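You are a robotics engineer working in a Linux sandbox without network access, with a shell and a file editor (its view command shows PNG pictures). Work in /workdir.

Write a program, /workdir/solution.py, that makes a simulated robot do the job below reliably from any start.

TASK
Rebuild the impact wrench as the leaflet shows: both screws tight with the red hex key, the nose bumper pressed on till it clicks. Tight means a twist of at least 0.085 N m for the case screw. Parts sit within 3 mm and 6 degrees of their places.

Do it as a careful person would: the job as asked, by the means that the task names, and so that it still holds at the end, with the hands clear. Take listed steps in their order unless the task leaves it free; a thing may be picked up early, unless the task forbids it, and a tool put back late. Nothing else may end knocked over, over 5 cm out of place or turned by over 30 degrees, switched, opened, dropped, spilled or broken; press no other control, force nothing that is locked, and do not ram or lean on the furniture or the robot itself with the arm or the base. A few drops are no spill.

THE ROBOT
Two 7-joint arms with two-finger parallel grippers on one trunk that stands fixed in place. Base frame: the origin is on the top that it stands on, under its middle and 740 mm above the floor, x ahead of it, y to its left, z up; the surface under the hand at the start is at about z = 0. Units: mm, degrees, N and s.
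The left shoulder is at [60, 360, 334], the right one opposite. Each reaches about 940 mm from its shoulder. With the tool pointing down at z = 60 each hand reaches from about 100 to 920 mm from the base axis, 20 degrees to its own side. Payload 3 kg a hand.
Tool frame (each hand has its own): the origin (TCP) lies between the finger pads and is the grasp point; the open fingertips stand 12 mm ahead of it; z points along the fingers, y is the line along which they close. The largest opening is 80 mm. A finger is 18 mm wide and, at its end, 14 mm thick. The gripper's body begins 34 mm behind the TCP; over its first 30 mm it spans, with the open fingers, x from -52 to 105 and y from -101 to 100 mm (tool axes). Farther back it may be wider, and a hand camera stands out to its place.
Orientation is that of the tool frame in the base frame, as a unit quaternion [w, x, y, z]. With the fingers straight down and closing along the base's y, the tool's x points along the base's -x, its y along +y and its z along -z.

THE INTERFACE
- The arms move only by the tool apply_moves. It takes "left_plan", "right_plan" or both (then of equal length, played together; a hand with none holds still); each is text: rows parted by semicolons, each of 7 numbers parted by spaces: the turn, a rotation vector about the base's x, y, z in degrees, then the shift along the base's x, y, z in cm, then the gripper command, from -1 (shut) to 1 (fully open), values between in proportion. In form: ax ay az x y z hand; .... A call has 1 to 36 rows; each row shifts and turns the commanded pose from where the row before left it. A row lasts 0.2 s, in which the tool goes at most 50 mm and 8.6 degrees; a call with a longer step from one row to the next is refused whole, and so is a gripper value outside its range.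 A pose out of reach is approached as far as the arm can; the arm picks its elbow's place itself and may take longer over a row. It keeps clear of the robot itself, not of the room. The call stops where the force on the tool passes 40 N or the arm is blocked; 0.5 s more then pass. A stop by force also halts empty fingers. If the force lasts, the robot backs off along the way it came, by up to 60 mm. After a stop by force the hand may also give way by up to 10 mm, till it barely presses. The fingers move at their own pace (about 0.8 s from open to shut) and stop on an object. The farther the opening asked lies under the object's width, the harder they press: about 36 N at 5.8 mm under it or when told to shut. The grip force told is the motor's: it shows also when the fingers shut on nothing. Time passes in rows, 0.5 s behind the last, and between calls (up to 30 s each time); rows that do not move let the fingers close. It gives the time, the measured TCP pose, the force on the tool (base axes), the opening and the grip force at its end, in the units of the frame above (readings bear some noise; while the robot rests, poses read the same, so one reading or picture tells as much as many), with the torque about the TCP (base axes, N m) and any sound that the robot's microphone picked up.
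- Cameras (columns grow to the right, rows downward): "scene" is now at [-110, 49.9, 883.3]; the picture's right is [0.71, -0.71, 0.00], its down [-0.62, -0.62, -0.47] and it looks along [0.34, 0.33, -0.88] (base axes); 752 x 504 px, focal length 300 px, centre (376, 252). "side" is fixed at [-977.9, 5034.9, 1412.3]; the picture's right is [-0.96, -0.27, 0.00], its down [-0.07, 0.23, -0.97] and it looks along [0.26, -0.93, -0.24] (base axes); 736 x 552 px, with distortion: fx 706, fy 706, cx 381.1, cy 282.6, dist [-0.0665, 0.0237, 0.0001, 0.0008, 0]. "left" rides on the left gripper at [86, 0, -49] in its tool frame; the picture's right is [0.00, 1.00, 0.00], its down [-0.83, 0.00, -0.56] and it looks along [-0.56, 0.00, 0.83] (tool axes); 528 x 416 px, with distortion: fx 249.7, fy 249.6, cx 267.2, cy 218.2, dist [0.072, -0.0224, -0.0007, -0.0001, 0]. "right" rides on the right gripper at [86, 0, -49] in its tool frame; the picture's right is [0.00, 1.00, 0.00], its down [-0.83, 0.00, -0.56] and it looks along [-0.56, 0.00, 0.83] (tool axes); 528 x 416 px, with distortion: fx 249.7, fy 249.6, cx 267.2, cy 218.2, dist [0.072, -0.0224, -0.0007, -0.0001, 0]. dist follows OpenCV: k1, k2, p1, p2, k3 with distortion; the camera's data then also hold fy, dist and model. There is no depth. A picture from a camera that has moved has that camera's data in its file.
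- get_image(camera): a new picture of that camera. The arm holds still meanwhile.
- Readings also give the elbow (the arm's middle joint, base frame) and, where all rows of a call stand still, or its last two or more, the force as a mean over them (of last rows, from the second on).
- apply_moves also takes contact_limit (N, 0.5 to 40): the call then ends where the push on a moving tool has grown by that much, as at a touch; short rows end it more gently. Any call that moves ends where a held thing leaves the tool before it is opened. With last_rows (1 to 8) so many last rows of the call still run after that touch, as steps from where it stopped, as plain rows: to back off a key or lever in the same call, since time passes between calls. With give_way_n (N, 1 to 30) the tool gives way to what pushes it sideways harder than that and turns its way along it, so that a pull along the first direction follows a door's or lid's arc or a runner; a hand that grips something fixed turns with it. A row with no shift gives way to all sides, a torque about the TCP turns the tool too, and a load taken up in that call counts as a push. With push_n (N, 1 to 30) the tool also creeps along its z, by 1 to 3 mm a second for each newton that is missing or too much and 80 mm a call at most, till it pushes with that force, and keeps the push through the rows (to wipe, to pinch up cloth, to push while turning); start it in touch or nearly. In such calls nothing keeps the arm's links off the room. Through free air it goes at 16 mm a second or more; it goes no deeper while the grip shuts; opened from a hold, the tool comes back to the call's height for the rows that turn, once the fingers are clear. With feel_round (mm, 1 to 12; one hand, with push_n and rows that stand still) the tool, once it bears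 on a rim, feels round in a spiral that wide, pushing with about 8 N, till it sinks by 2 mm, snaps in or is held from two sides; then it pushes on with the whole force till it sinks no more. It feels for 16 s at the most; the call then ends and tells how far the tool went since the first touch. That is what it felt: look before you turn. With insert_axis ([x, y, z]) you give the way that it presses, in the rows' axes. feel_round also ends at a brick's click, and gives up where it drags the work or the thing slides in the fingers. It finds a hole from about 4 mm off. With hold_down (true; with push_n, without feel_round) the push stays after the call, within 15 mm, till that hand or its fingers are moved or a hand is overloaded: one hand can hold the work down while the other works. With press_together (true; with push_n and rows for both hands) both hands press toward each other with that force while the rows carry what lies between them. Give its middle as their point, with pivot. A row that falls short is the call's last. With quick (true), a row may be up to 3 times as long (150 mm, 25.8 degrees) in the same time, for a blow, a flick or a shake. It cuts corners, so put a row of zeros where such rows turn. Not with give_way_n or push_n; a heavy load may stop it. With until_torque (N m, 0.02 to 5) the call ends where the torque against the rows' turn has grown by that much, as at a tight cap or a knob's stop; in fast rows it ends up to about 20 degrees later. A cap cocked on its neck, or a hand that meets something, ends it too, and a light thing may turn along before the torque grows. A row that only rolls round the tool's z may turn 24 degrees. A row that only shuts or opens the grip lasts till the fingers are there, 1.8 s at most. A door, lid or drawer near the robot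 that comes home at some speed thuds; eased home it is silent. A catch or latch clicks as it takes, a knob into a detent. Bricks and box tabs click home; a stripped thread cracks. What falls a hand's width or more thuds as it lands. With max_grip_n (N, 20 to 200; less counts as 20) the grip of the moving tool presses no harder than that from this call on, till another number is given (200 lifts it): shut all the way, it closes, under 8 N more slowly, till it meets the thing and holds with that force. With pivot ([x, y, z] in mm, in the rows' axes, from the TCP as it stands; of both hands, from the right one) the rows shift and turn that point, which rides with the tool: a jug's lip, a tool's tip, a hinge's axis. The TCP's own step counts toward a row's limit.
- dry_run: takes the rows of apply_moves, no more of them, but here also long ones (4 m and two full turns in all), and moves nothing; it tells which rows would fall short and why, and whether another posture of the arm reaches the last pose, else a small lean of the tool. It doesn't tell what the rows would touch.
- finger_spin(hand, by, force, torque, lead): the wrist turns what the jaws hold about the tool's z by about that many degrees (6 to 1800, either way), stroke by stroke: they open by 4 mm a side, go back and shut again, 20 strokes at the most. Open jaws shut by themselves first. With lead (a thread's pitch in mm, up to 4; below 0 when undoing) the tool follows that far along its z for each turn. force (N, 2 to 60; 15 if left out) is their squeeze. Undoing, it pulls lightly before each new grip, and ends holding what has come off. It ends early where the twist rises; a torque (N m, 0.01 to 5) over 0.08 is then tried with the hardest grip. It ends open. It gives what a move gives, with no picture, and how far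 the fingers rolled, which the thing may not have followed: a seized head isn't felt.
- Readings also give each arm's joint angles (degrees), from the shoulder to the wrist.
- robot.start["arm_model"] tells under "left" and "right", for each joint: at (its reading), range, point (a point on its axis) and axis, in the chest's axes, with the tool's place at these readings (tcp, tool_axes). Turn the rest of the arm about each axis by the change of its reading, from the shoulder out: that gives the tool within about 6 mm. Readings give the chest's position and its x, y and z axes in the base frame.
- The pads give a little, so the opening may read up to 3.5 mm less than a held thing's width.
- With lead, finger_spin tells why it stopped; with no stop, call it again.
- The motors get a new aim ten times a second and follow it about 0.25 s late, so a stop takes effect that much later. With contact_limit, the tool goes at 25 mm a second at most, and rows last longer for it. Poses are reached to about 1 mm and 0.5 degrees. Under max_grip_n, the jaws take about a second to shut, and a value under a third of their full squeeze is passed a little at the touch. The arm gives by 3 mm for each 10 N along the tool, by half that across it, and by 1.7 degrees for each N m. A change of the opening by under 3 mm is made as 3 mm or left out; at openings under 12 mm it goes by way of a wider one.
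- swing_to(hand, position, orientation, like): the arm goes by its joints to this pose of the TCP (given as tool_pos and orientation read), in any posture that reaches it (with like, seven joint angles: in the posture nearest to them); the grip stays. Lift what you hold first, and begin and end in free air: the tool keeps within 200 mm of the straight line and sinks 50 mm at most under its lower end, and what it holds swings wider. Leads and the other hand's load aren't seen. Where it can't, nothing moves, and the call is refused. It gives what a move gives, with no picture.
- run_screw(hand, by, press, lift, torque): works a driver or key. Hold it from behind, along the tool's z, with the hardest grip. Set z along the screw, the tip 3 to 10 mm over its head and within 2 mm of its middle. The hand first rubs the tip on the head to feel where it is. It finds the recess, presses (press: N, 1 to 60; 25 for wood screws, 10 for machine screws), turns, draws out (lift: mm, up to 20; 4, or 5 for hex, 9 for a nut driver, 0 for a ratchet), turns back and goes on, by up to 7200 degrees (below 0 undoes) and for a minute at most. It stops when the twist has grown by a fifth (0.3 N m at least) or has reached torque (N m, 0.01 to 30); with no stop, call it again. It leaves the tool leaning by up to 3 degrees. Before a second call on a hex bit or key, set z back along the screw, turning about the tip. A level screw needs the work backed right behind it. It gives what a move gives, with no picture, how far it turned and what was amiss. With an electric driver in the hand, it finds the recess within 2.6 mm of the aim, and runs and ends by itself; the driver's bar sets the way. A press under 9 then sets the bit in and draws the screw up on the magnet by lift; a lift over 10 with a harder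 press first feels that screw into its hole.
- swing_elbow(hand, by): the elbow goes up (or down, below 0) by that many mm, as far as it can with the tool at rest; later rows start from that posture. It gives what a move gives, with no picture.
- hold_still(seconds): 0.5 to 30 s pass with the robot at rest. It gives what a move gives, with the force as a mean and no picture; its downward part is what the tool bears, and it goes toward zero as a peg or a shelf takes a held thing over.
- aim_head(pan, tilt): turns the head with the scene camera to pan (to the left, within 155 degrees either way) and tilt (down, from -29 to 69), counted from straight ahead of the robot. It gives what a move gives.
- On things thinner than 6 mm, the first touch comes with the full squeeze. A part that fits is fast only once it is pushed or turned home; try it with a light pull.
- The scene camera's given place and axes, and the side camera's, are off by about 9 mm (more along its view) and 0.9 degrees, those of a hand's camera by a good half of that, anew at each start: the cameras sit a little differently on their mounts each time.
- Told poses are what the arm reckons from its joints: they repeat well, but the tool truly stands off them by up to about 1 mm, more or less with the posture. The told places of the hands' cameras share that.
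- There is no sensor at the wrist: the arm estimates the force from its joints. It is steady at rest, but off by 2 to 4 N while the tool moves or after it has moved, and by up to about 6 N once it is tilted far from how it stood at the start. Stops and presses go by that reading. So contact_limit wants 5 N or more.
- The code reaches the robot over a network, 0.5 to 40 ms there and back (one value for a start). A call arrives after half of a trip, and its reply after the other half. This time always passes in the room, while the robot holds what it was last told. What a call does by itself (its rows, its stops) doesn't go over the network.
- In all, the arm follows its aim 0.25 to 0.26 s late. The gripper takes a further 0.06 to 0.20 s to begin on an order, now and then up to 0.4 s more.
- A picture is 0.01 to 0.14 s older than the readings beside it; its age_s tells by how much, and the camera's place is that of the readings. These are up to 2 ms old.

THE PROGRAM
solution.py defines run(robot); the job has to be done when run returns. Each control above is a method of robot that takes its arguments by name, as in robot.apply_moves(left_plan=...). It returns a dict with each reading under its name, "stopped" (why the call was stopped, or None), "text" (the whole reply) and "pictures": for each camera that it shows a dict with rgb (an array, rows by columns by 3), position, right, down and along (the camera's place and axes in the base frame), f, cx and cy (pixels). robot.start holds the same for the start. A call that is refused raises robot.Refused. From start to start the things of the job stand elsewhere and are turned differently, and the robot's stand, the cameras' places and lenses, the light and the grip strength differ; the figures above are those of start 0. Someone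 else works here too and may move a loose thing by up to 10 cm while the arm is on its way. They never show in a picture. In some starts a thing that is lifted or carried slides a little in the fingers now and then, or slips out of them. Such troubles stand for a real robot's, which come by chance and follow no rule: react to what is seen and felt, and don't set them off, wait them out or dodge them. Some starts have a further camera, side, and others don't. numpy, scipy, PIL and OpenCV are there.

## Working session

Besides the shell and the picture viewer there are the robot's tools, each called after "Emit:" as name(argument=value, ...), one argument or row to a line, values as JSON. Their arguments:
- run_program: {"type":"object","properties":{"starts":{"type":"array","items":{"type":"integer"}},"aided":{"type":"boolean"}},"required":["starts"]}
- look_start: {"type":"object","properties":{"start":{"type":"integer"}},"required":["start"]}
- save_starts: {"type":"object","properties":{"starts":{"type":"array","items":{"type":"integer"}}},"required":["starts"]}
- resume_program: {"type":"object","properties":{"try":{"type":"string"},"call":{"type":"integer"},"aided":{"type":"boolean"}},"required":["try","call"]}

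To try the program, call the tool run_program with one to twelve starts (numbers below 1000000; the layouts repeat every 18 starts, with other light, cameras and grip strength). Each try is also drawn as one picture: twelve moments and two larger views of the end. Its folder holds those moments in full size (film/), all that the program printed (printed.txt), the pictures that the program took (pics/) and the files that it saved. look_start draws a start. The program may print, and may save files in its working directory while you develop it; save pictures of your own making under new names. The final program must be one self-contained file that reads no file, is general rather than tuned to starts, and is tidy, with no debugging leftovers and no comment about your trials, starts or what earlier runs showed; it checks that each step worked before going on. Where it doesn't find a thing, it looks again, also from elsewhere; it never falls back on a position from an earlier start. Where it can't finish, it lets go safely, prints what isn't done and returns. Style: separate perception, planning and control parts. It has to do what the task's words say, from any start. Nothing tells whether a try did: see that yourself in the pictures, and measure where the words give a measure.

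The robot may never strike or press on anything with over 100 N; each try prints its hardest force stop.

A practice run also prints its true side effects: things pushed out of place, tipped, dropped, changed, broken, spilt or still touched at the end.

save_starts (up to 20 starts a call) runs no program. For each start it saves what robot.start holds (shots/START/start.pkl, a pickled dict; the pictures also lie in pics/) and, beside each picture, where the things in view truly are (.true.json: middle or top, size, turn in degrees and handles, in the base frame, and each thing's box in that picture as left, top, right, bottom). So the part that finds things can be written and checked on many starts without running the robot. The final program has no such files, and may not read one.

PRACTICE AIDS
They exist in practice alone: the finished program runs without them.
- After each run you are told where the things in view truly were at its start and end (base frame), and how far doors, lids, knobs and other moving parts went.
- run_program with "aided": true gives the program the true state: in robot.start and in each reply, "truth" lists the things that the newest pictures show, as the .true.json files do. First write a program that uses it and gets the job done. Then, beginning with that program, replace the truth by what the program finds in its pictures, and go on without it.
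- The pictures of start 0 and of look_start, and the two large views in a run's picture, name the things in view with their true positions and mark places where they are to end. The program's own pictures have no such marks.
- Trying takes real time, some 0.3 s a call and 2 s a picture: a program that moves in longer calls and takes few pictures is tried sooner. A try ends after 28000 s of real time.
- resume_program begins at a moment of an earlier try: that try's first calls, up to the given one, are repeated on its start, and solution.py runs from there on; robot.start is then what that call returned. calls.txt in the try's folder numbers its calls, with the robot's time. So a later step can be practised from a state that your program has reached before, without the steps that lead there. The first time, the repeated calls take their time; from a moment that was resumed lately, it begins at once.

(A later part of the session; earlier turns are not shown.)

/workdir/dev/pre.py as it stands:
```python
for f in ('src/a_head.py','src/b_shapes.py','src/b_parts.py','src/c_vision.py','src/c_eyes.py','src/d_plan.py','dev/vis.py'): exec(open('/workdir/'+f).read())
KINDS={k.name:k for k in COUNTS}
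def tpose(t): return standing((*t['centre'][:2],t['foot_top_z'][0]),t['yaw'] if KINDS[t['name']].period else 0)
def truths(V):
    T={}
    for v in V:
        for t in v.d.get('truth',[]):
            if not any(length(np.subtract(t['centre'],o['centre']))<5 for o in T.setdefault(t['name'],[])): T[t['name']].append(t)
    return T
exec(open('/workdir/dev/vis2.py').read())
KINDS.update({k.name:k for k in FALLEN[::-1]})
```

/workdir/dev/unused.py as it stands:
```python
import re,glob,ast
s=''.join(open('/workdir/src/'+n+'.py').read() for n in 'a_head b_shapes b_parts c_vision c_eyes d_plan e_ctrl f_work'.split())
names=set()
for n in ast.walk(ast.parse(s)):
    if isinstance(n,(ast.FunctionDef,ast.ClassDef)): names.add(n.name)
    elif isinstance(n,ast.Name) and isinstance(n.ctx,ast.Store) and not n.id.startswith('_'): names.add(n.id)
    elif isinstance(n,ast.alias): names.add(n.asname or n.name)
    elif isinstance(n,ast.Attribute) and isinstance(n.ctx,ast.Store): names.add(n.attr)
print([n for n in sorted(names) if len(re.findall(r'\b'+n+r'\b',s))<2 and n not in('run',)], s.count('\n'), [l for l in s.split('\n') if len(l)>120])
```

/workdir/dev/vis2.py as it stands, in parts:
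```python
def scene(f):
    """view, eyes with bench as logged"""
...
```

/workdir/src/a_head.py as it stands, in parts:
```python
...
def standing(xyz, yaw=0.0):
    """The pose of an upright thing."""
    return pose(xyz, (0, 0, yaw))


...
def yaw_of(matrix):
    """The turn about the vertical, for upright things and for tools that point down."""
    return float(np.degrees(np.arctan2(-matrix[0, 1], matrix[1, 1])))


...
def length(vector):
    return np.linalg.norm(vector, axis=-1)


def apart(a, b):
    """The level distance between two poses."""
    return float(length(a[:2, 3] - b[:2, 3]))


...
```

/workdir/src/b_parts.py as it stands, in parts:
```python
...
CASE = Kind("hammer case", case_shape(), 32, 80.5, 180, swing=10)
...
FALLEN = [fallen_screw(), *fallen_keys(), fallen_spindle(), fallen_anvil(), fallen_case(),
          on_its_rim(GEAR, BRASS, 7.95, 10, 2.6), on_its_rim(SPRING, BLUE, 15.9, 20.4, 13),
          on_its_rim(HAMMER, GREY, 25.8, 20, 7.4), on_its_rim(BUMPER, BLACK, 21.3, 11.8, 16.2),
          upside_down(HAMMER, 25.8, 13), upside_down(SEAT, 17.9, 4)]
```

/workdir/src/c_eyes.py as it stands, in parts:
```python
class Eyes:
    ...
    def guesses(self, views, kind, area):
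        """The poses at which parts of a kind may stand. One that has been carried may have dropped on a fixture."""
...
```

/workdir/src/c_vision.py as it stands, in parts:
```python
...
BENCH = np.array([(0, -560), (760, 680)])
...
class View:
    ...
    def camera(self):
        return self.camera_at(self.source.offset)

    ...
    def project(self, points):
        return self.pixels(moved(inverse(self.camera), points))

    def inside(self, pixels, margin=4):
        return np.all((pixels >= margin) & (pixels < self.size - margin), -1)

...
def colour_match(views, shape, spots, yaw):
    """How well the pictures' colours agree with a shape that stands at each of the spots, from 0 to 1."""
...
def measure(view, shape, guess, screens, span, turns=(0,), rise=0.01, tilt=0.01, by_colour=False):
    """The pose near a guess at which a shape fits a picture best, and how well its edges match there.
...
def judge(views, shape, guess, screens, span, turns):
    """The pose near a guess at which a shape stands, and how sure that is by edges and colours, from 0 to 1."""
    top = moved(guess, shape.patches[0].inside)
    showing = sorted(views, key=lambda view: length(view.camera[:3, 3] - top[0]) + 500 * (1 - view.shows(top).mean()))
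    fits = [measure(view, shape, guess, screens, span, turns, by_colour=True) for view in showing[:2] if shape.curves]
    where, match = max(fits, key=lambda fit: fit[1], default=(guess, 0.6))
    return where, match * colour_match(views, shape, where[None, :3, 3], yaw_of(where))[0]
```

```bash
cd /workdir && cat > /tmp/t8.py <<'EOF'
exec(open('/workdir/dev/pre.py').read())
FC=[k for k in FALLEN if k.part is CASE][0]
T=standing((155,447,0),-50)
F=sorted(glob.glob('/workdir/runs/053*/*search*.pkl'))
groups=[]; 
for f in F:
    v,E,H=scene(f)
    if v.d['time']>640: break
    print(os.path.basename(f)[:4],'t%.0f'%v.d['time'],v.d['cam'],v.camera[:3,3].round(),end=' ')
    if not v.inside(v.project(T[:3,3]+(0,0,30)),20) or length(v.camera[:3,3]-T[:3,3])>560: print(); continue
    E.bench.carried.add(CASE)
    w,m=measure(v,FC.shape,T,[],4,(-4,0,4)); print('true: edges %.2f'%m,'colour %.2f'%colour_match([v],FC.shape,w[None,:3,3],yaw_of(w))[0],end=' ')
    for g in E.guesses([v],FC,BENCH):
        if apart(g,T)>60: continue
        w,m=judge([v],FC.shape,g,[],FC.span,FC.shape.turns); print('| guess',g[:2,3].round(),round(yaw_of(g)),'->',w[:2,3].round(),round(yaw_of(w)),'%.2f'%m,end='')
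    print()
EOF
python3 /tmp/t8.py
```

```text
0037 t401 left [406. 399. 352.] true: edges 0.64 colour 0.54 | guess [141. 444.] -30 -> [154. 447.] -51 0.35
0039 t403 left [392.  98. 352.] 
0041 t406 left [185. -60. 352.] 
0043 t409 left [ 274. -334.  352.] 
0052 t425 right [ 396. -277.  350.] 
0054 t427 right [376. -19. 350.] 
0056 t428 right [175. 151. 351.] true: edges 0.49 colour 0.99 | guess [153. 457.] 120 -> [157. 450.] -51 0.49
0058 t431 right [277. 403. 350.] true: edges 0.52 colour 0.86 | guess [153. 450.] -30 -> [157. 449.] -50 0.45
0063 t447 left [274. 566. 347.] true: edges 0.53 colour 0.90 | guess [135. 438.] -165 -> [143. 443.] 30 0.28
0065 t449 left [605. 421. 347.] 
0068 t453 left [126. 155. 347.] 
0074 t464 right [ 601. -384.  344.] 
0076 t466 right [ 264. -559.  344.] 
0080 t477 right [342. 328. 265.] true: edges 0.50 colour 0.48 
0086 t494 left [281. 396. 332.] 
0088 t496 left [271.  96. 332.] 
0090 t498 left [ 71. -65. 331.] 
0092 t501 left [ 325. -225.  331.] 
0099 t512 right [ 275. -279.  327.] 
0101 t514 right [256. -19. 328.] 
0103 t516 right [118.  43. 328.] true: edges 0.53 colour 0.20 
0106 t522 right [389. 462. 327.] true: edges 0.49 colour 0.82 | guess [141. 450.] -15 -> [157. 449.] -51 0.41
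0111 t538 left [209. 622. 347.] 
0119 t555 left [398. 396. 352.] true: edges 0.66 colour 0.51 | guess [129. 432.] 180 -> [144. 438.] 18 0.33
0121 t557 left [391.  95. 352.] 
0123 t560 left [185. -61. 352.] 
0125 t562 left [ 273. -333.  352.] 
0133 t577 right [ 396. -277.  350.] 
0135 t579 right [376. -21. 350.] 
0137 t581 right [175. 151. 350.] true: edges 0.51 colour 0.99 | guess [147. 457.] 120 -> [157. 450.] -51 0.50
0139 t584 right [277. 402. 349.] true: edges 0.49 colour 0.87 | guess [153. 444.] -45 -> [157. 449.] -50 0.43
0143 t595 right [284. 258. 266.] true: edges 0.50 colour 0.54 | guess [153. 475.] 0 -> [144. 459.] 131 0.26
0151 t612 left [274. 566. 347.] true: edges 0.54 colour 0.85 | guess [141. 438.] -165 -> [155. 447.] -51 0.45| guess [190. 463.] 45 -> [178. 465.] -56 0.20
0153 t615 left [604. 421. 347.] 
0156 t620 left [126. 154. 348.] 
0162 t630 right [ 601. -385.  344.] 
0164 t634 right [ 265. -559.  344.] 
```

```bash
cd /workdir && ls && wc -l src/*.py && python3 dev/unused.py; cat dev/mk.sh; cat dev/ed.py
```

```text
dev
m.png
m0.png
m1.png
m2.png
pics
runs
shots
solution.py
src
start0
   105 src/a_head.py
   298 src/b_parts.py
   185 src/b_shapes.py
   202 src/c_eyes.py
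   297 src/c_vision.py
   780 src/d_plan.py
   144 src/e_ctrl.py
   532 src/f_work.py
  2543 total
['__post_init__'] 2543 ['            return room.distance(corners + np.linspace(0, shift, 12)[:, None]).min() < room.distance(corners, 3).min() - 3', '            slide = start is not None and self.hand_cost([shifted(tool, by) for by in np.linspace(0, shift, 8)], 0, others, 3)', '        return self.cheapest(options, lambda side, tool: self.reach(side, tool, [backed_off(tool, by) for by in (120, 80)],']
#!/bin/bash
# mk.sh [extra...] : traced build
cd /workdir; cat src/a_head.py src/b_shapes.py src/b_parts.py src/c_vision.py src/c_eyes.py src/d_plan.py src/e_ctrl.py src/f_work.py dev/trace.py $(for e in "$@"; do echo dev/$e.py; done) > solution.py; python3 -c "import ast;ast.parse(open('solution.py').read())"
V='/workdir/src/c_vision.py'; Y='/workdir/src/c_eyes.py'; W='/workdir/src/f_work.py'; C='/workdir/src/e_ctrl.py'; P='/workdir/src/d_plan.py'; B='/workdir/src/b_parts.py'; S='/workdir/src/b_shapes.py'; A='/workdir/src/a_head.py'; T='/workdir/dev/trace.py'
def sub(f,a,b,n=1):
    s=open(f).read(); assert s.count(a)>=1,(f,a); open(f,'w').write(s.replace(a,b) if n==0 else s.replace(a,b,n))
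def span(f,a,z,b):
    """replace from a up to (not including) z; z None = to the end"""
    s=open(f).read(); i=s.index(a); j=len(s) if z is None else s.index(z,i+1); open(f,'w').write(s[:i]+b+s[j:])
```

```bash
cd /workdir && cat src/c_eyes.py
```

```text
class Eyes:
    """Takes pictures with the hands' cameras, and keeps what is known of the bench up to date."""

    SURE = 0.33

    def __init__(self, link, bench):
        self.link, self.bench = link, bench
        self.cameras = {"left": Camera(), "right": Camera()}

    def look(self, hand):
        picture = self.link.call("get_image", camera=hand.side)["pictures"][hand.side]
        return View(picture, self.cameras[hand.side], hand.gap)

    @staticmethod
    def pads(view):
        return Sighting(view, pads_shape(view.gap), lambda values: inverse(view.camera_at(values)) @ view.tool)

    def place_camera(self, views):
        """Find where a camera sits from where it shows the finger pads, which are the same in all its views."""
        starts = [(0, 0, depth, 0, 0, roll) for depth in range(-32, 33) for roll in (-1, 0, 1)]
        start = best_overlay(self.pads(steady(views)), starts, square(16, 0.8))
        sightings = [self.pads(view) for view in views]
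        fit = fit_edges(sightings, start, (5, 5, 8, 0.3, 0.3, 0.5), np.zeros(6), (4, 3, 2, 1.5, 1.5))
        if fit.match < 0.6:
            raise Trouble("a hand's camera does not show its fingers")
        views[0].source.offset = fit.values

    def true_camera(self, views):
        """Find how a camera is turned from pictures of the plate, taken all round one upright axis."""
        camera, plate = views[0].source, self.bench.plate
        seen = [measure(view, PLATE, plate, [], 7, (-2, 0, 2))[0] for view in views]

        def place(view, values):
            return inverse(view.camera_at(values)) @ nudged(plate, values[6:])

        sightings = [Sighting(view, PLATE, partial(place, view), view.screens) for view in views]
        sightings.append(self.pads(views[0]))
        sigmas, prior = (5, 5, 8, 0.6, 0.6, 0.6, 5, 5, 0.4, 0.01, 0.01, 2), np.zeros(12)
        start = np.r_[camera.offset, np.mean([where[:3, 3] for where in seen], 0) - plate[:3, 3], 0, 0, 0]
        fit = fit_edges(sightings, start, sigmas, prior, (6, 5, 4, 3, 2, 1.5, 1.5))
        if fit.match < 0.5:
            return False
        camera.offset = fit.values[:6]
        self.bench.fixtures[JIG] = nudged(plate, fit.values[6:] * (1, 1, 0, 0, 0, 1))
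        return True

    def find_fixtures(self, views):
        """Find the jig, the rack and the leaflet. Whether all three are known now."""
        for shape, level in ((JIG, PLATE_HEIGHT), (RACK, 0), (LEAFLET, 0)):
            found = [judge(views, shape, guess, [], 12, shape.turns) for guess in likely_poses(views, shape, level, 2)]
            where, merit = max(found, key=lambda entry: entry[1], default=(None, 0))
            if merit > self.SURE:
                self.bench.fixtures[shape] = where
        return all(shape in self.bench.fixtures for shape in (JIG, RACK, LEAFLET))

    def guesses(self, views, kind, area):
        """The poses at which parts of a kind may stand. One that has been carried may have dropped on a fixture."""
        bench, count = self.bench, COUNTS[kind.part] + 3
        poses = likely_poses(views, kind.shape, kind.level, count, area)
        if kind is WASHER and STAND in bench.fixtures:
            poses = [where for where in poses if apart(where, bench.fixtures[STAND]) < 6]
            poses += likely_poses(views, kind.shape, 0, 2, area)
        if kind in (SCREW, KEY):
            holes = moved(bench.fixtures[RACK], SCREW_HOLES if kind is SCREW else [KEY_HOLE, *SCREW_HOLES])
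            return [standing(hole, yaw_of(min(poses, key=lambda where: length(where[:3, 3] - hole))))
                    for hole in holes if poses]
        fixtures = Room(bench.ROBOT_FEET + [column for shape, where in bench.fixtures.items() if shape is not STAND
                                            for column in shape.columns(where)])
        for level in (BOARD_HEIGHT, RACK_HEIGHT) if kind.part in bench.carried else ():
            poses += [where for where in likely_poses(views, kind.shape, level, count, area)
                      if fixtures.distance(where[:3, 3] - (0, 0, 1)) < 0]
        return [where for where in poses if fixtures.distance(where[:3, 3] + (0, 0, 4)) > 3]

    def is_gone(self, views, thing):
        """Whether the pictures show the place of a thing from above, and show it empty."""
        top = moved(thing.pose, thing.kind.shape.patches[0].inside)
        screens = self.bench.screens(thing.pose, thing)

        def is_clear(eye):
            return not any(shape.hides(moved(inverse(where), top), moved(inverse(where), eye)).any()
                           for shape, where in screens)

        above = [view for view in views if apart(view.camera, thing.pose) < view.camera[2, 3] - top[0, 2]]
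        showing = [view for view in above if view.shows(top).all() and is_clear(view.camera[:3, 3])]
        return bool(showing) and paint_share(showing, thing.kind.shape.patches[0].paint, top)[0] < 0.2

    def merit_needed(self, views, kind, where):
        """How sure a find has to be: more so if it is one too many, or in a place that has misled before."""
        if min(length(view.camera[:3, 3] - where[:3, 3]) for view in views) > 520:
            return 1
        if kind.part not in self.bench.missing():
            return 1 if kind.fallen else 0.5
        doubts = sum(thing.kind is kind and apart(where, thing.pose) < 15 for thing in self.bench.doubted)
        return self.SURE + 0.06 * (kind.fallen + doubts)

    def take_stock(self, views, area=BENCH):
        """Forget the loose parts that are not where they were, and add those that stand in new places.

        Gives the poses at which a part that is still missing may be, the likeliest first.
        """
        bench, found, leads = self.bench, [], []
        bench.things = [thing for thing in bench.things if thing.fitted or not self.is_gone(views, thing)]
        fitted = [thing.kind for thing in bench.fitted()]
        kinds = [kind for kind, count in COUNTS.items() if fitted.count(kind) < count]
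        for kind in kinds + [kind for kind in FALLEN if kind.part in bench.carried and kind.part in bench.missing()]:
            for guess in self.guesses(views, kind, area):
                if all(apart(guess, thing.pose) > 8 for thing in bench.things):
                    where, merit = judge(views, kind.shape, guess, bench.screens(guess), kind.span, kind.shape.turns)
                    found.append((where, merit, kind))
        for where, merit, kind in sorted(found, key=lambda entry: -entry[1]):
            if any(apart(where, thing.pose) < (kind.width + thing.kind.width) / 2 - 2 for thing in bench.things):
                continue
            if merit > self.merit_needed(views, kind, where):
                bench.things.append(Thing(kind, where))
            elif merit > 0.2 and all(apart(where, lead) > 50 for _, lead in leads):
                leads.append((kind.part, where))
        return [where for kind, where in leads if kind in bench.missing()]

    def find(self, hand, thing, others=False):
        """Look where a loose thing is, and at the others round it if asked. Whether it is still there."""
        view, shape = self.look(hand), thing.kind.shape
        turns = shape.turns if thing.kind.fallen else (-5, 0, 5) if thing.kind.period else (0,)
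        screens = self.bench.screens(thing.pose, thing)
        where, match = measure(view, shape, thing.pose, screens, thing.kind.span, turns, by_colour=True)
        colour = colour_match([view], shape, where[None, :3, 3], yaw_of(where))[0]
        if match * (0.5 + colour) > 0.38:
            thing.pose = view.trusted(thing.pose, where)
        else:
            self.bench.doubt(thing)
        if others or thing not in self.bench.things:
            self.take_stock([view], thing.pose[:2, 3] + [[-150], [150]])
        return thing in self.bench.things

    @staticmethod
    def held(view, load, screens=()):
        return Sighting(view, load.kind.shape, lambda values: inverse(view.camera) @ view.tool @ load.place(values),
                        [*view.screens, *screens])

    def correct_grip(self, view, hand):
        """Find how the held thing lies between the fingers: about as it was taken, unless it has slid or swung."""
        load, kind = hand.load, hand.load.kind
        sighting = self.held(view, load, self.bench.screens(view.tool))
        sigmas = (0.5 * kind.creep, 0.4, 1.5, 0.4, kind.creep if kind.swing else 0.3, 1.0 if kind.period else 0.01)
        fit = fit_edges([sighting], load.slide, sigmas, np.zeros(6))
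        swings = [(0, 0, 0, 0, swing, 0) for swing in np.arange(-kind.swing, kind.swing + 1, 2)]
        aside = np.arange(-4, 4.1) if kind.swing else (-1, -0.5, 0, 0.5, 1)
        start = best_overlay(sighting, swings, lattice(aside, [0], np.arange(-4 if kind.swing else -1, 9, 0.5)))
        slid = fit_edges([sighting], start, sigmas, start * (bool(kind.swing), 0, 1, 0, 1, 0))
        if slid.match > max(0.4, fit.match + 0.08) and slid.support > 1.25 * fit.support:
            hand.load = Load(load.thing, load.place(slid.values))
            return slid
        if fit.match > 0.3:
            load.slide = fit.values
        return fit

    def refind_grip(self, views, hand):
        """Find anew how a long thing lies in the fingers, from pictures in which it has different backgrounds."""
        sighting = self.held(steady(views), hand.load)
        shifts, sigmas = lattice(np.arange(-5, 6), [0], np.arange(-4, 10, 0.5)), (1.5, 0.4, 1.5, 1, 2, 1)
        starts = [best_overlay(sighting, [(0, 0, 0, roll, swing, 0) for roll in (-4, -2, 0, 2, 4)], shifts)
                  for swing in range(-20, 21, 2)]
        fit = max((fit_edges([sighting], start, sigmas) for start in [hand.load.slide, *starts]),
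                  key=lambda fit: fit.support - length(fit.values[:3]))
        if fit.match > 0.4:
            hand.load = Load(hand.load.thing, hand.load.place(fit.values))
        return fit

    def drift(self, view, landmark, screens):
        """The small move from where a landmark was thought to be to where this view shows it.

        The plate is fixed and was measured about as well before, so it counts half.
        """
        shape, where = landmark
        others = [(thing.kind.shape, thing.pose) for thing in self.bench.fitted() if thing.kind.shape is not shape]
        seen, match = measure(view, shape, where, screens + others, 4, (-1, 0, 1), 0.7)
        share = 0 if match < 0.3 else 0.5 if shape is PLATE else 1
        return nudged(where, share * np.roll(way_between(where, seen), 3) * (1, 1, 0, 0, 0, 1)) @ inverse(where)

    def aim(self, hand, goal, landmark):
        """The pose of the tool that puts the held thing at its goal."""
        view = self.look(hand)
        self.correct_grip(view, hand)
        if landmark:
            goal = self.drift(view, landmark, [(hand.load.kind.shape, view.tool @ inverse(hand.load.grip))]) @ goal
        return goal @ hand.load.grip

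    def seated(self, hand, kind, where):
        """The pose of a part if it is seen near a pose on the motor, upright and fully down, else None."""
        turns = (-8, -4, 0, 4, 8) if kind.period else (0,)
        view, patch = self.look(hand), kind.shape.patches[0]
        seen, match = measure(view, kind.shape, where, self.bench.screens(where), 2.4, turns, 1, 1.5)
        colour = paint_share([view], patch.paint, moved(seen, patch.inside))[0]
        if match * (1 + colour) > 0.76 and abs(seen[2, 3] - where[2, 3]) < 2.5 and tilt_of(seen) < 5:
            return standing((*seen[:2, 3], where[2, 3]), yaw_of(seen))
        return None

    def drive(self, hand, where):
        """The pose near a guess at which the anvil's square drive is seen, or None."""
        seen, match = measure(self.look(hand), DRIVE, where, [], 4, DRIVE.turns, 1)
        return seen if match > 0.45 else None
```

```bash
cd /workdir && cat src/f_work.py
```

```text
class Mover:
    """Moves the arms through the air, and takes things and puts them down."""

    def __init__(self, robot):
        self.link = Link(robot)
        self.hands = {side: Hand(self.link, side) for side in OTHER}
        self.bench = Bench()
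        self.planner = Planner(self.hands, self.bench)
        self.eyes = Eyes(self.link, self.bench)

    def travel(self, hand, joints, tool=None):
        """Take an arm to a posture. Where it can, it carries its load there upright and slowly."""
        way = self.planner.way(hand, joints)
        level = hand.load and self.planner.level_way(hand, way)
        if level and hand.can_glide(*level):
            if hand.glide(*level, step=30)["stopped"]:
                raise Trouble(f"the {hand.side} arm was stopped on its way")
            way = self.planner.way(hand, joints)
        for stop in way[:-1]:
            hand.swing(stop)
        hand.swing(way[-1], tool)

    def park(self, hand, joints=ArmPlanner.PARKS[0]):
        if np.abs(hand.joints - joints).max() > 10:
            self.travel(hand, joints)

    def go(self, reach):
        self.park(self.hands[OTHER[reach.side]], reach.park)
        self.travel(self.hands[reach.side], reach.joints, reach.hover)

    def rise(self, hand, height):
        """Go up till the fingers, or what they hold, are at that height, or as far as the arm can."""
        lowest = hand.held_pose[2, 3] if hand.load else hand.pose[2, 3] - FINGERTIP
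        targets = [raised(hand.pose, share * (height - lowest)) for share in (1, 0.7, 0.4, 0.2)]
        for target in targets if height > lowest + 5 else []:
            if hand.can_glide(target):
                hand.glide(target)
                return

    def inspect(self, hand, thing):
        """Look at a loose thing from above, if the arm can. Whether it is still there."""
        for distance, slant in ((200, 10), (200, 30), (280, 20)):
            reach = self.planner.looking(hand.side, thing.pose[:3, 3], distance + thing.kind.height, slant)
            if reach:
                self.go(reach)
                return self.eyes.find(hand, thing, others=True)
        return True

    def grasp(self, thing, reach):
        """Try one grip. Whether the thing is now held; it is not if it was not where it was thought to be."""
        hand, kind = self.hands[reach.side], thing.kind
        grip = inverse(thing.pose) @ reach.tool
        camera_looks_flat = (reach.tool @ MOUNT)[2, 2] > -0.7
        if camera_looks_flat and not self.inspect(hand, thing):
            return False
        self.go(reach)
        hand.set_fingers(kind.opening)
        for close in (False, True):
            if close:
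                hand.glide(backed_off(thing.pose @ grip, kind.close_look))
            there = self.eyes.find(hand, thing, others=not close)
            tool = thing.pose @ grip
            cost = self.planner.hand_cost([tool, backed_off(tool, 35)], kind.opening, self.bench.room(thing), 1.5)
            if not there or cost is None or length(turn_between(tool, reach.tool)) > 25:
                self.rise(hand, 120)
                return False
        if not hand.can_glide(tool):
            self.rise(hand, 120)
            raise Trouble("the grip is out of reach")
        if not hand.glide(tool, step=5, contact_limit=8)["stopped"]:
            hand.settle(tool)
            if hand.shut_on(thing):
                self.bench.things.remove(thing)
                self.bench.carried.add(kind.part)
                hand.glide(raised(hand.pose, kind.sunk + 5), step=10)
                self.rise(hand, max(120, self.bench.height_at(thing.pose) + 15))
                return True
        hand.glide(backed_off(tool, kind.close_look))
        self.rise(hand, 120)
        raise Trouble(f"the fingers did not get round the {kind.name}")

    def take(self, thing, seat=None):
        """Take a thing, if need be after getting it, or what is in the way, to a free place. Gives the hand."""
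        failed = []
        for _ in range(10):
            if thing not in self.bench.things:
                raise Gone(thing.kind, thing.pose)
            reach = self.planner.taking(thing, seat, failed)
            if reach is None:
                self.make_room(thing, seat, failed)
                continue
            try:
                if self.grasp(thing, reach):
                    return self.hands[reach.side]
            except Trouble:
                failed.append(reach)
        raise Trouble(f"could not take the {thing.kind.name}")

    def make_room(self, thing, seat, failed):
        """Move a thing that cannot be taken for its seat, or else what is in the way of that, to a free place."""
        if seat and thing.kind not in (WASHER, SCREW) and self.planner.taking(thing, None, failed):
            return self.set_down(self.take(thing), seat)
        blocker = self.planner.blocker(thing, failed)
        if blocker is None:
            return self.shove(thing)
        self.set_down(self.take(blocker), None)

    def shove(self, thing):
        """Push a thing that no hand can get round to where it has more room. It then has to be found again."""
        plans = ((shift, self.planner.shoving(thing, shift)) for shift in self.planner.shoves(thing))
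        for shift, reach in islice((plan for plan in plans if plan[1]), 3):
            hand, end = self.hands[reach.side], shifted(reach.tool, shift)
            self.go(reach)
            hand.set_fingers(0)
            if hand.can_glide(reach.tool, end):
                self.bench.doubt(thing)
                self.bench.carried.add(thing.kind.part)
                if not hand.glide(reach.tool, step=5, contact_limit=8)["stopped"]:
                    hand.glide(end, step=5, contact_limit=12)
                hand.glide(backed_off(hand.pose, 70), step=10)
                raise Gone(thing.kind, shifted(thing.pose, shift))
        self.bench.doubt(thing)
        raise Trouble(f"there is no room for the hand round the {thing.kind.name}")

    def bring(self, hand, seat):
        """Carry the held thing to above its seat. Gives the pose that it is to have there."""
        failed = []
        for _ in range(5):
            placing = partial(self.planner.placing, hand.side, hand.load.thing, hand.load.grip, seat)
            reach = placing(failed) or failed and placing()
            if not reach:
                break
            with suppress(Trouble):
                self.go(reach)
                if hand.can_glide(reach.tool):
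                    return reach.tool @ inverse(hand.load.grip)
                hand.planner.barred.append(reach.joints)
            failed.append(reach)
        raise Trouble(f"could not bring the {hand.load.kind.name} to its place")

    def line_up(self, hand, seat):
        """Hold the thing just over its seat, going by what the camera sees. Gives the tool's pose at the seat."""
        for _ in range(3):
            goal, grip = self.bring(hand, seat), hand.load.grip
            target = self.eyes.aim(hand, goal, seat.landmark)
            if length(turn_between(grip, hand.load.grip)) < 5:
                hand.glide(raised(target, seat.entry + 5), step=10)
                target = self.eyes.aim(hand, goal, seat.landmark)
            if length(turn_between(grip, hand.load.grip)) < 5:
                hand.glide(raised(target, seat.entry + 3))
                hand.settle(raised(target, seat.entry + 3))
                return target
            self.rise(hand, seat.pose[2, 3] + seat.top + 20)
        raise Trouble(f"the {hand.load.kind.name} keeps turning in the fingers")

    def draw_out(self, hand, seat):
        """Lift the held thing clear of its seat, unless it sticks. Look whether a long one has been levered round."""
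        lift = max(0, seat.pose[2, 3] + seat.entry + 6 - hand.held_pose[2, 3])
        if hand.glide(raised(hand.pose, lift), step=6)["stopped"]:
            raise Gone(self.let_go(hand, hand.held_pose).kind, seat.pose)
        views = []
        for _ in range(3 if hand.load.kind in (SCREW, KEY) else 0):
            self.rise(hand, hand.held_pose[2, 3] + 25)
            views.append(self.eyes.look(hand))
        if views:
            self.eyes.refind_grip(views, hand)
        self.rise(hand, seat.pose[2, 3] + seat.top + 10)

    def is_home(self, hand, depth):
        """Whether the held thing has gone down to a depth. It may have slid in the fingers on the way."""
        if hand.held_pose[2, 3] - depth > 3.5:
            self.eyes.correct_grip(self.eyes.look(hand), hand)
        return -5 < hand.held_pose[2, 3] - depth < 3.5

    def insert(self, hand, seat):
        """Lower the held thing into its seat, slowly where it may touch. Gives its pose there."""
        depth = seat.pose[2, 3]
        for _ in range(3):
            mouth = target = self.line_up(hand, seat)
            if seat.ends:
                foot = (mouth @ inverse(hand.load.grip))[:3, 3]
                miss = min(moved(self.bench.plate, seat.ends) - foot, key=length) * (1, 1, 0)
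                target = shifted(mouth, miss * min(1, 4 / length(miss)))
            hand.glide(raised(mouth, max(seat.entry - 4, 4)), raised(target, 4), raised(target, -3),
                       step=(1.3, 2.5, 1.0), contact_limit=6)
            if hand.held_pose[2, 3] - depth > 2:
                hand.play(np.zeros((5, 6)), push_n=7, insert_axis=[0, 0, -1])
            if not self.is_home(hand, depth):
                hand.play(np.zeros((3, 6)), push_n=10, feel_round=3, insert_axis=[0, 0, -1])
            if self.is_home(hand, depth):
                return standing((*hand.held_pose[:2, 3], depth), yaw_of(hand.held_pose))
            self.draw_out(hand, seat)
        raise Trouble(f"the {hand.load.kind.name} does not go in")

    def let_go(self, hand, where):
        """Open the fingers and lift them clear. Gives the thing that they held."""
        thing, hand.load = hand.load.thing, None
        thing.pose = where
        hand.set_fingers(thing.kind.release)
        hand.glide(raised(hand.pose, 15), step=8)
        self.rise(hand, max(125, self.bench.height_at(where) + 25, where[2, 3] + thing.kind.height + 25))
        return thing

    def put(self, hand, seat):
        """Leave the held thing loose at a place on the bench or in its holder."""
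        thing = self.let_go(hand, self.insert(hand, seat))
        self.bench.things.append(thing)
        if not self.eyes.find(hand, thing):
            raise Gone(thing.kind, thing.pose)

    def spare_seat(self, hand, then=None):
        seat = self.planner.spare_seat(hand, then)
        if seat is None:
            raise Trouble(f"there is no free place for the {hand.load.kind.name}")
        return seat

    def set_down(self, hand, then):
        self.put(hand, self.spare_seat(hand, then))

    def lay_down(self, hand):
        """Lower the held thing, however it lies in the fingers, till it meets a free place of the bench."""
        kind = hand.load.kind
        for seat in self.planner.free_places(hand.side, hand.load.thing):
            reach = self.planner.hovering([hand.side], raised(seat.pose, kind.height + 40))
            if reach:
                self.go(reach)
                hand.glide(raised(reach.tool, FINGERTIP - reach.tool[2, 3]), step=3, contact_limit=6)
                self.let_go(hand, seat.pose)
                raise Gone(kind, seat.pose)

    def pass_over(self, giver):
        """Hand a fallen part to the other hand, which takes it by its top. Gives that hand."""
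        kind, taker = giver.load.kind, self.hands[OTHER[giver.side]]
        give = self.planner.meeting(giver.side, kind, giver.load.grip)
        if give is None:
            raise Trouble("the hands cannot meet")
        take = give.partner
        self.go(give)
        self.travel(taker, take.joints, take.hover)
        taker.set_fingers(kind.part.opening)
        passed = Thing(kind.part, giver.held_pose @ kind.shape.rest)
        stopped = taker.glide(backed_off(take.tool, 40), take.tool, step=(20, 5), contact_limit=8)["stopped"]
        if stopped or not taker.shut_on(passed):
            taker.glide(take.hover)
            raise Trouble(f"the {kind.name} could not be passed on")
        passed.pose, giver.load = None, None
        giver.set_fingers(kind.opening)
        giver.glide(backed_off(giver.pose, 90), step=10)
        return taker

    def stand_up(self, hand):
        """Turn a fallen part upright with the hand that holds it, and lower it to a free place. Gives that place."""
        reach = self.planner.righting(hand.side, hand.load.kind, hand.load.grip)
        if reach is None:
            raise Trouble(f"the {hand.load.kind.name} cannot be stood up")
        self.go(reach)
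        hand.glide(raised(reach.tool, 25))
        hand.glide(reach.tool, step=2.5, contact_limit=8)
        return standing((*hand.held_pose[:2, 3], 0))

    def take_fallen(self, thing, seat):
        """Get a fallen part upright into a hand. Where that grip won't do for its seat, stand it on a free place."""
        hand = self.take(thing, seat)
        if thing.kind.handy:
            where = self.stand_up(hand)
        else:
            hand = self.pass_over(hand)
            if (thing.kind.period or not thing.kind.part.period) and self.planner.can_place(hand, seat):
                return hand
            where = self.insert(hand, self.spare_seat(hand, seat))
        raise Gone(self.let_go(hand, where).kind, where)

    def put_back(self):
        """Leave what the hands hold where it was taken from, or else at another free place."""
        for hand in self.hands.values():
            with suppress(Trouble):
                if hand.load and hand.load.thing.pose is not None:
                    self.put(hand, self.planner.home_seat(hand.load.thing))
            with suppress(Trouble):
                if hand.load:
                    self.set_down(hand, None)
            if hand.load:
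                self.lay_down(hand)


class Worker(Mover):
    """Does the steps of the job."""

    SPOTS = [("left", 400, 400), ("left", 390, 100), ("left", 190, -60), ("left", 270, -330),
             ("right", 400, -280), ("right", 380, -20), ("right", 180, 150), ("right", 280, 400)]
    OUTSKIRTS = [("left", 300, 620), ("left", 600, 480), ("left", 100, 100), ("right", 600, -450), ("right", 330, -560)]
    TWIST = 0.15

    def __init__(self, robot):
        super().__init__(robot)
        self.key_home = KEY_HOME

    def views_of(self, spots, slant=0):
        """Pictures of places on the bench, from high above."""
        views = []
        for side, x, y in spots:
            hand, reach = self.hands[side], self.planner.looking(side, (x, y, 0), 340, slant)
            if reach:
                self.go(reach)
                if hand.gap < 70:
                    hand.set_fingers(80)
                views.append(self.eyes.look(hand))
        return views

    def calibrate(self, hand):
        """Picture the plate from three sides, turning only the last joint, to true the hand's camera."""
        for height in (110, 135):
            reach = self.planner.hovering([hand.side], raised(self.bench.plate, height))
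            if reach:
                self.park(self.hands[OTHER[hand.side]], reach.park)
                views = []
                for roll in sorted((-160, -45, 75), reverse=hand.joints[6] > -45):
                    self.travel(hand, np.r_[reach.joints[:6], roll])
                    views.append(self.eyes.look(hand))
                if self.eyes.true_camera(views):
                    return
        raise Trouble(f"the {hand.side} camera does not show the motor's plate well")

    def survey(self):
        """Learn how the cameras sit and where all things are."""
        views = self.views_of(self.SPOTS)
        for camera in self.eyes.cameras.values():
            self.eyes.place_camera([view for view in views if view.source is camera])
        if not self.eyes.find_fixtures(views):
            views += self.views_of(self.SPOTS, slant=20)
            if not self.eyes.find_fixtures(views):
                raise Trouble("the jig, the rack or the leaflet is not to be seen")
        for side in ("right", "left"):
            self.calibrate(self.hands[side])
        self.eyes.take_stock(views)
        self.search()
        rack_yaw = yaw_of(self.bench.fixtures[RACK])
        for washer in self.bench.loose(WASHER):
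            self.bench.fixtures[STAND] = standing((*washer.pose[:2, 3], 0), rack_yaw)
        for key in self.bench.loose(KEY):
            self.key_home = replace(KEY_HOME, pose=standing(KEY_HOLE, yaw_of(key.pose) - rack_yaw))

    def look_round(self, place, slant=0):
        """Take stock of the bench round a place."""
        sides = sorted(self.hands, key=lambda side: self.planner.bias(side, place))
        for slant, side in product((slant, 25, 40), sides):
            views = self.views_of([(side, *place[:2, 3])], slant)
            if views:
                return self.eyes.take_stock(views)
        return []

    def search(self, place=None):
        """Look for the parts that are missing: round the place where one was last, then all over the bench."""
        rounds = [partial(self.look_round, place)] if place is not None else []
        rounds += [lambda spots=spots, slant=slant: self.eyes.take_stock(self.views_of(spots, slant))
                   for spots, slant in ((self.SPOTS, 0), (self.OUTSKIRTS, 10), (self.SPOTS, 20))]
        for look in rounds:
            for lead in look()[:2] if self.bench.missing() else []:
                if self.bench.missing():
                    self.look_round(lead, 10)
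        if self.bench.missing():
            self.bench.doubted.clear()

    def fetch(self, kind, seat):
        """Have a part of a kind in a grip that suits a seat. Gives the hand."""
        for hand in self.hands.values():
            if hand.load and hand.load.kind is kind and self.planner.can_place(hand, seat):
                return hand
        self.put_back()
        if not self.bench.loose(kind):
            self.search()
        thing = min(self.bench.loose(kind), key=lambda thing: apart(thing.pose, seat.pose), default=None)
        if thing is None:
            raise Trouble(f"the {kind.name} is not to be seen")
        return self.take_fallen(thing, seat) if thing.kind.fallen else self.take(thing, seat)

    def confirm(self, hand, kind, where):
        """Look, from several sides if need be, whether a part sits at a pose. If so, gives it as a fitted thing."""
        seen = self.eyes.seated(hand, kind, where)
        for bearing in (90, 210):
            reach = seen is None and self.planner.looking(hand.side, where[:3, 3], kind.height + 190, 30,
                                                          yaw_of(hand.pose) + bearing + np.array([0, -30, 30]))
            if reach:
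                self.go(reach)
                seen = self.eyes.seated(hand, kind, where)
        if seen is None:
            return None
        self.bench.things.append(Thing(kind, seen, fitted=True))
        return self.bench.things[-1]

    def leave_seated(self, hand, seat, where):
        """Let go of a part in its seat, and make sure that it sits there. Gives the part."""
        kind = self.let_go(hand, where).kind
        thing = self.confirm(hand, kind, raised(where, -seat.drop))
        if thing is None:
            raise Gone(kind, where)
        return thing

    def fit(self, kind, seat):
        """Put a part in its seat, unless it has got there by itself. If it sits askew, put it in once more."""
        seat = self.bench.resolve(seat)
        hand = self.hands["left" if seat.pose[1, 3] > 0 else "right"]
        thing = kind in self.bench.missing() and self.confirm(hand, kind, raised(seat.pose, -seat.drop))
        for _ in range(2):
            if thing and seat.admits(thing.pose):
                return
            if thing:
                thing.fitted = False
            hand = self.fetch(kind, seat)
            thing = self.leave_seated(hand, seat, self.insert(hand, seat))

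    def tighten(self, seat):
        """Turn a screw in with the key till the twist has risen twice in a row: a jam can feel like a tight screw."""
        seat, stops, idle = self.bench.resolve(seat), 0, 0
        for _ in range(30):
            hand = self.fetch(KEY, seat)
            self.line_up(hand, seat)
            reply = hand.call("run_screw", hand=hand.side, by=4000, press=10, lift=5, torque=self.TWIST)
            end = hand.pose
            hand.glide(backed_off(end, 10), step=4)
            self.draw_out(hand, seat)
            tip, why = end @ inverse(hand.load.grip), reply["stopped"] or ""
            if "no room" in why:
                seat = replace(seat, cramped=hand.side)
            stops, idle = (0, 0) if reply.get("turned", 0) > 100 else (stops, idle + 1)
            if "twist" in why and 6 < seat.pose[2, 3] - tip[2, 3] < 17 and apart(tip, seat.pose) < 8:
                stops += 1
            if stops == 2:
                return
            if idle == 7:
                break
        raise Trouble("a screw does not come tight")

    def return_key(self):
        seat = self.bench.resolve(self.key_home)
        if not any(key.kind is KEY and apart(key.pose, seat.pose) < 10 for key in self.bench.loose()):
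            self.put(self.fetch(KEY, seat), seat)

    def hover_over(self, where):
        """Hold a hand over the nose, its fingers as far apart as the bumper's rim. Gives the hand and its pose."""
        reach = self.planner.hovering(list(OTHER), where, 45)
        if reach is None:
            raise Trouble("the nose is out of reach")
        self.go(reach)
        self.hands[reach.side].set_fingers(BUMPER.width - 8)
        return self.hands[reach.side], reach.tool

    def press_bumper(self):
        """Put the bumper over the nose, and press on its rim with the fingertips, harder each time, till it clicks."""
        seat = self.bench.resolve(NOSE)
        if BUMPER not in self.bench.missing():
            hand = self.fetch(BUMPER, seat)
            self.link.sounds.clear()
            self.let_go(hand, self.insert(hand, seat))
        hand, tool = self.hover_over(raised(seat.pose, 60))
        above = self.eyes.drift(self.eyes.look(hand), seat.landmark, [(BUMPER.shape, seat.pose)]) @ tool
        rim = raised(above, BUMPER.height + FINGERTIP - 60)
        hand.glide(raised(rim, 14), raised(rim, -3), step=(10, 1.2), contact_limit=6)
        for force in (16, 22, 29):
            if not self.link.clicked:
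                hand.play(np.zeros((8, 6)), push_n=force)
        if not self.link.clicked:
            hand.glide(raised(rim, -14), step=0.5, contact_limit=36)
        hand.glide(above, step=10)
        if not (self.link.clicked and self.confirm(hand, BUMPER, seat.pose)):
            raise Trouble("the nose bumper does not click on")

    def true_anvil(self):
        """The anvil spins freely in the case. If the work has jogged it round, turn it back by its square drive."""
        place = self.bench.plate @ ANVIL_PLACE
        for height in (70, 75, 65, 85):
            hand, above = self.hover_over(raised(place, height))
            seen = self.eyes.drive(hand, place)
            if seen is None:
                continue
            turn = wrapped(yaw_of(seen) - yaw_of(place), 90)
            if abs(turn) < 4:
                return
            grip = pointing_down((*seen[:2, 3], place[2, 3] + ANVIL.height + 1), yaw_of(above) + turn)
            if not hand.glide(raised(grip, 15), grip, step=4, contact_limit=8)["stopped"]:
                hand.set_fingers(9)
                hand.glide(pointing_down(grip[:3, 3], yaw_of(above)))
                hand.set_fingers(BUMPER.width - 8)
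            hand.glide(raised(hand.pose, 20))
        raise Trouble("the anvil is not seen to be turned as the leaflet shows")

    def persist(self, step):
        """Do a step. After a mishap, put things in order and do it again."""
        mishap = None
        for _ in range(12):
            try:
                if isinstance(mishap, Gone):
                    for hand in self.hands.values():
                        self.rise(hand, 130)
                    self.search(mishap.place)
                elif mishap:
                    self.put_back()
                return step()
            except (Gone, Trouble) as error:
                mishap = error
        raise Trouble(str(mishap))

    def withdraw(self):
        """Let go of what is still held, and lift the hands clear."""
        for move in (self.put_back, *(partial(self.rise, hand, 330) for hand in self.hands.values())):
            try:
                move()
            except (Gone, Trouble) as error:
                print(f"While leaving: {error}")

    def steps(self):
        """The job, as words and what does them."""
        return [("find the parts", self.survey),
                *((f"fit a {kind.name}", partial(self.fit, kind, seat)) for kind, seat in ASSEMBLY),
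                *(("tighten a case screw", partial(self.tighten, seat)) for seat in SCREW_HEADS),
                ("put the key back", self.return_key),
                ("press the nose bumper on", self.press_bumper),
                ("check the anvil", self.true_anvil)]


def run(robot):
    worker = Worker(robot)
    steps = worker.steps()
    try:
        while steps:
            worker.persist(steps[0][1])
            steps.pop(0)
    except Trouble as trouble:
        print(f"Stopped because {trouble}. Not done: {'; '.join(words for words, _ in steps)}.")
    worker.withdraw()
```

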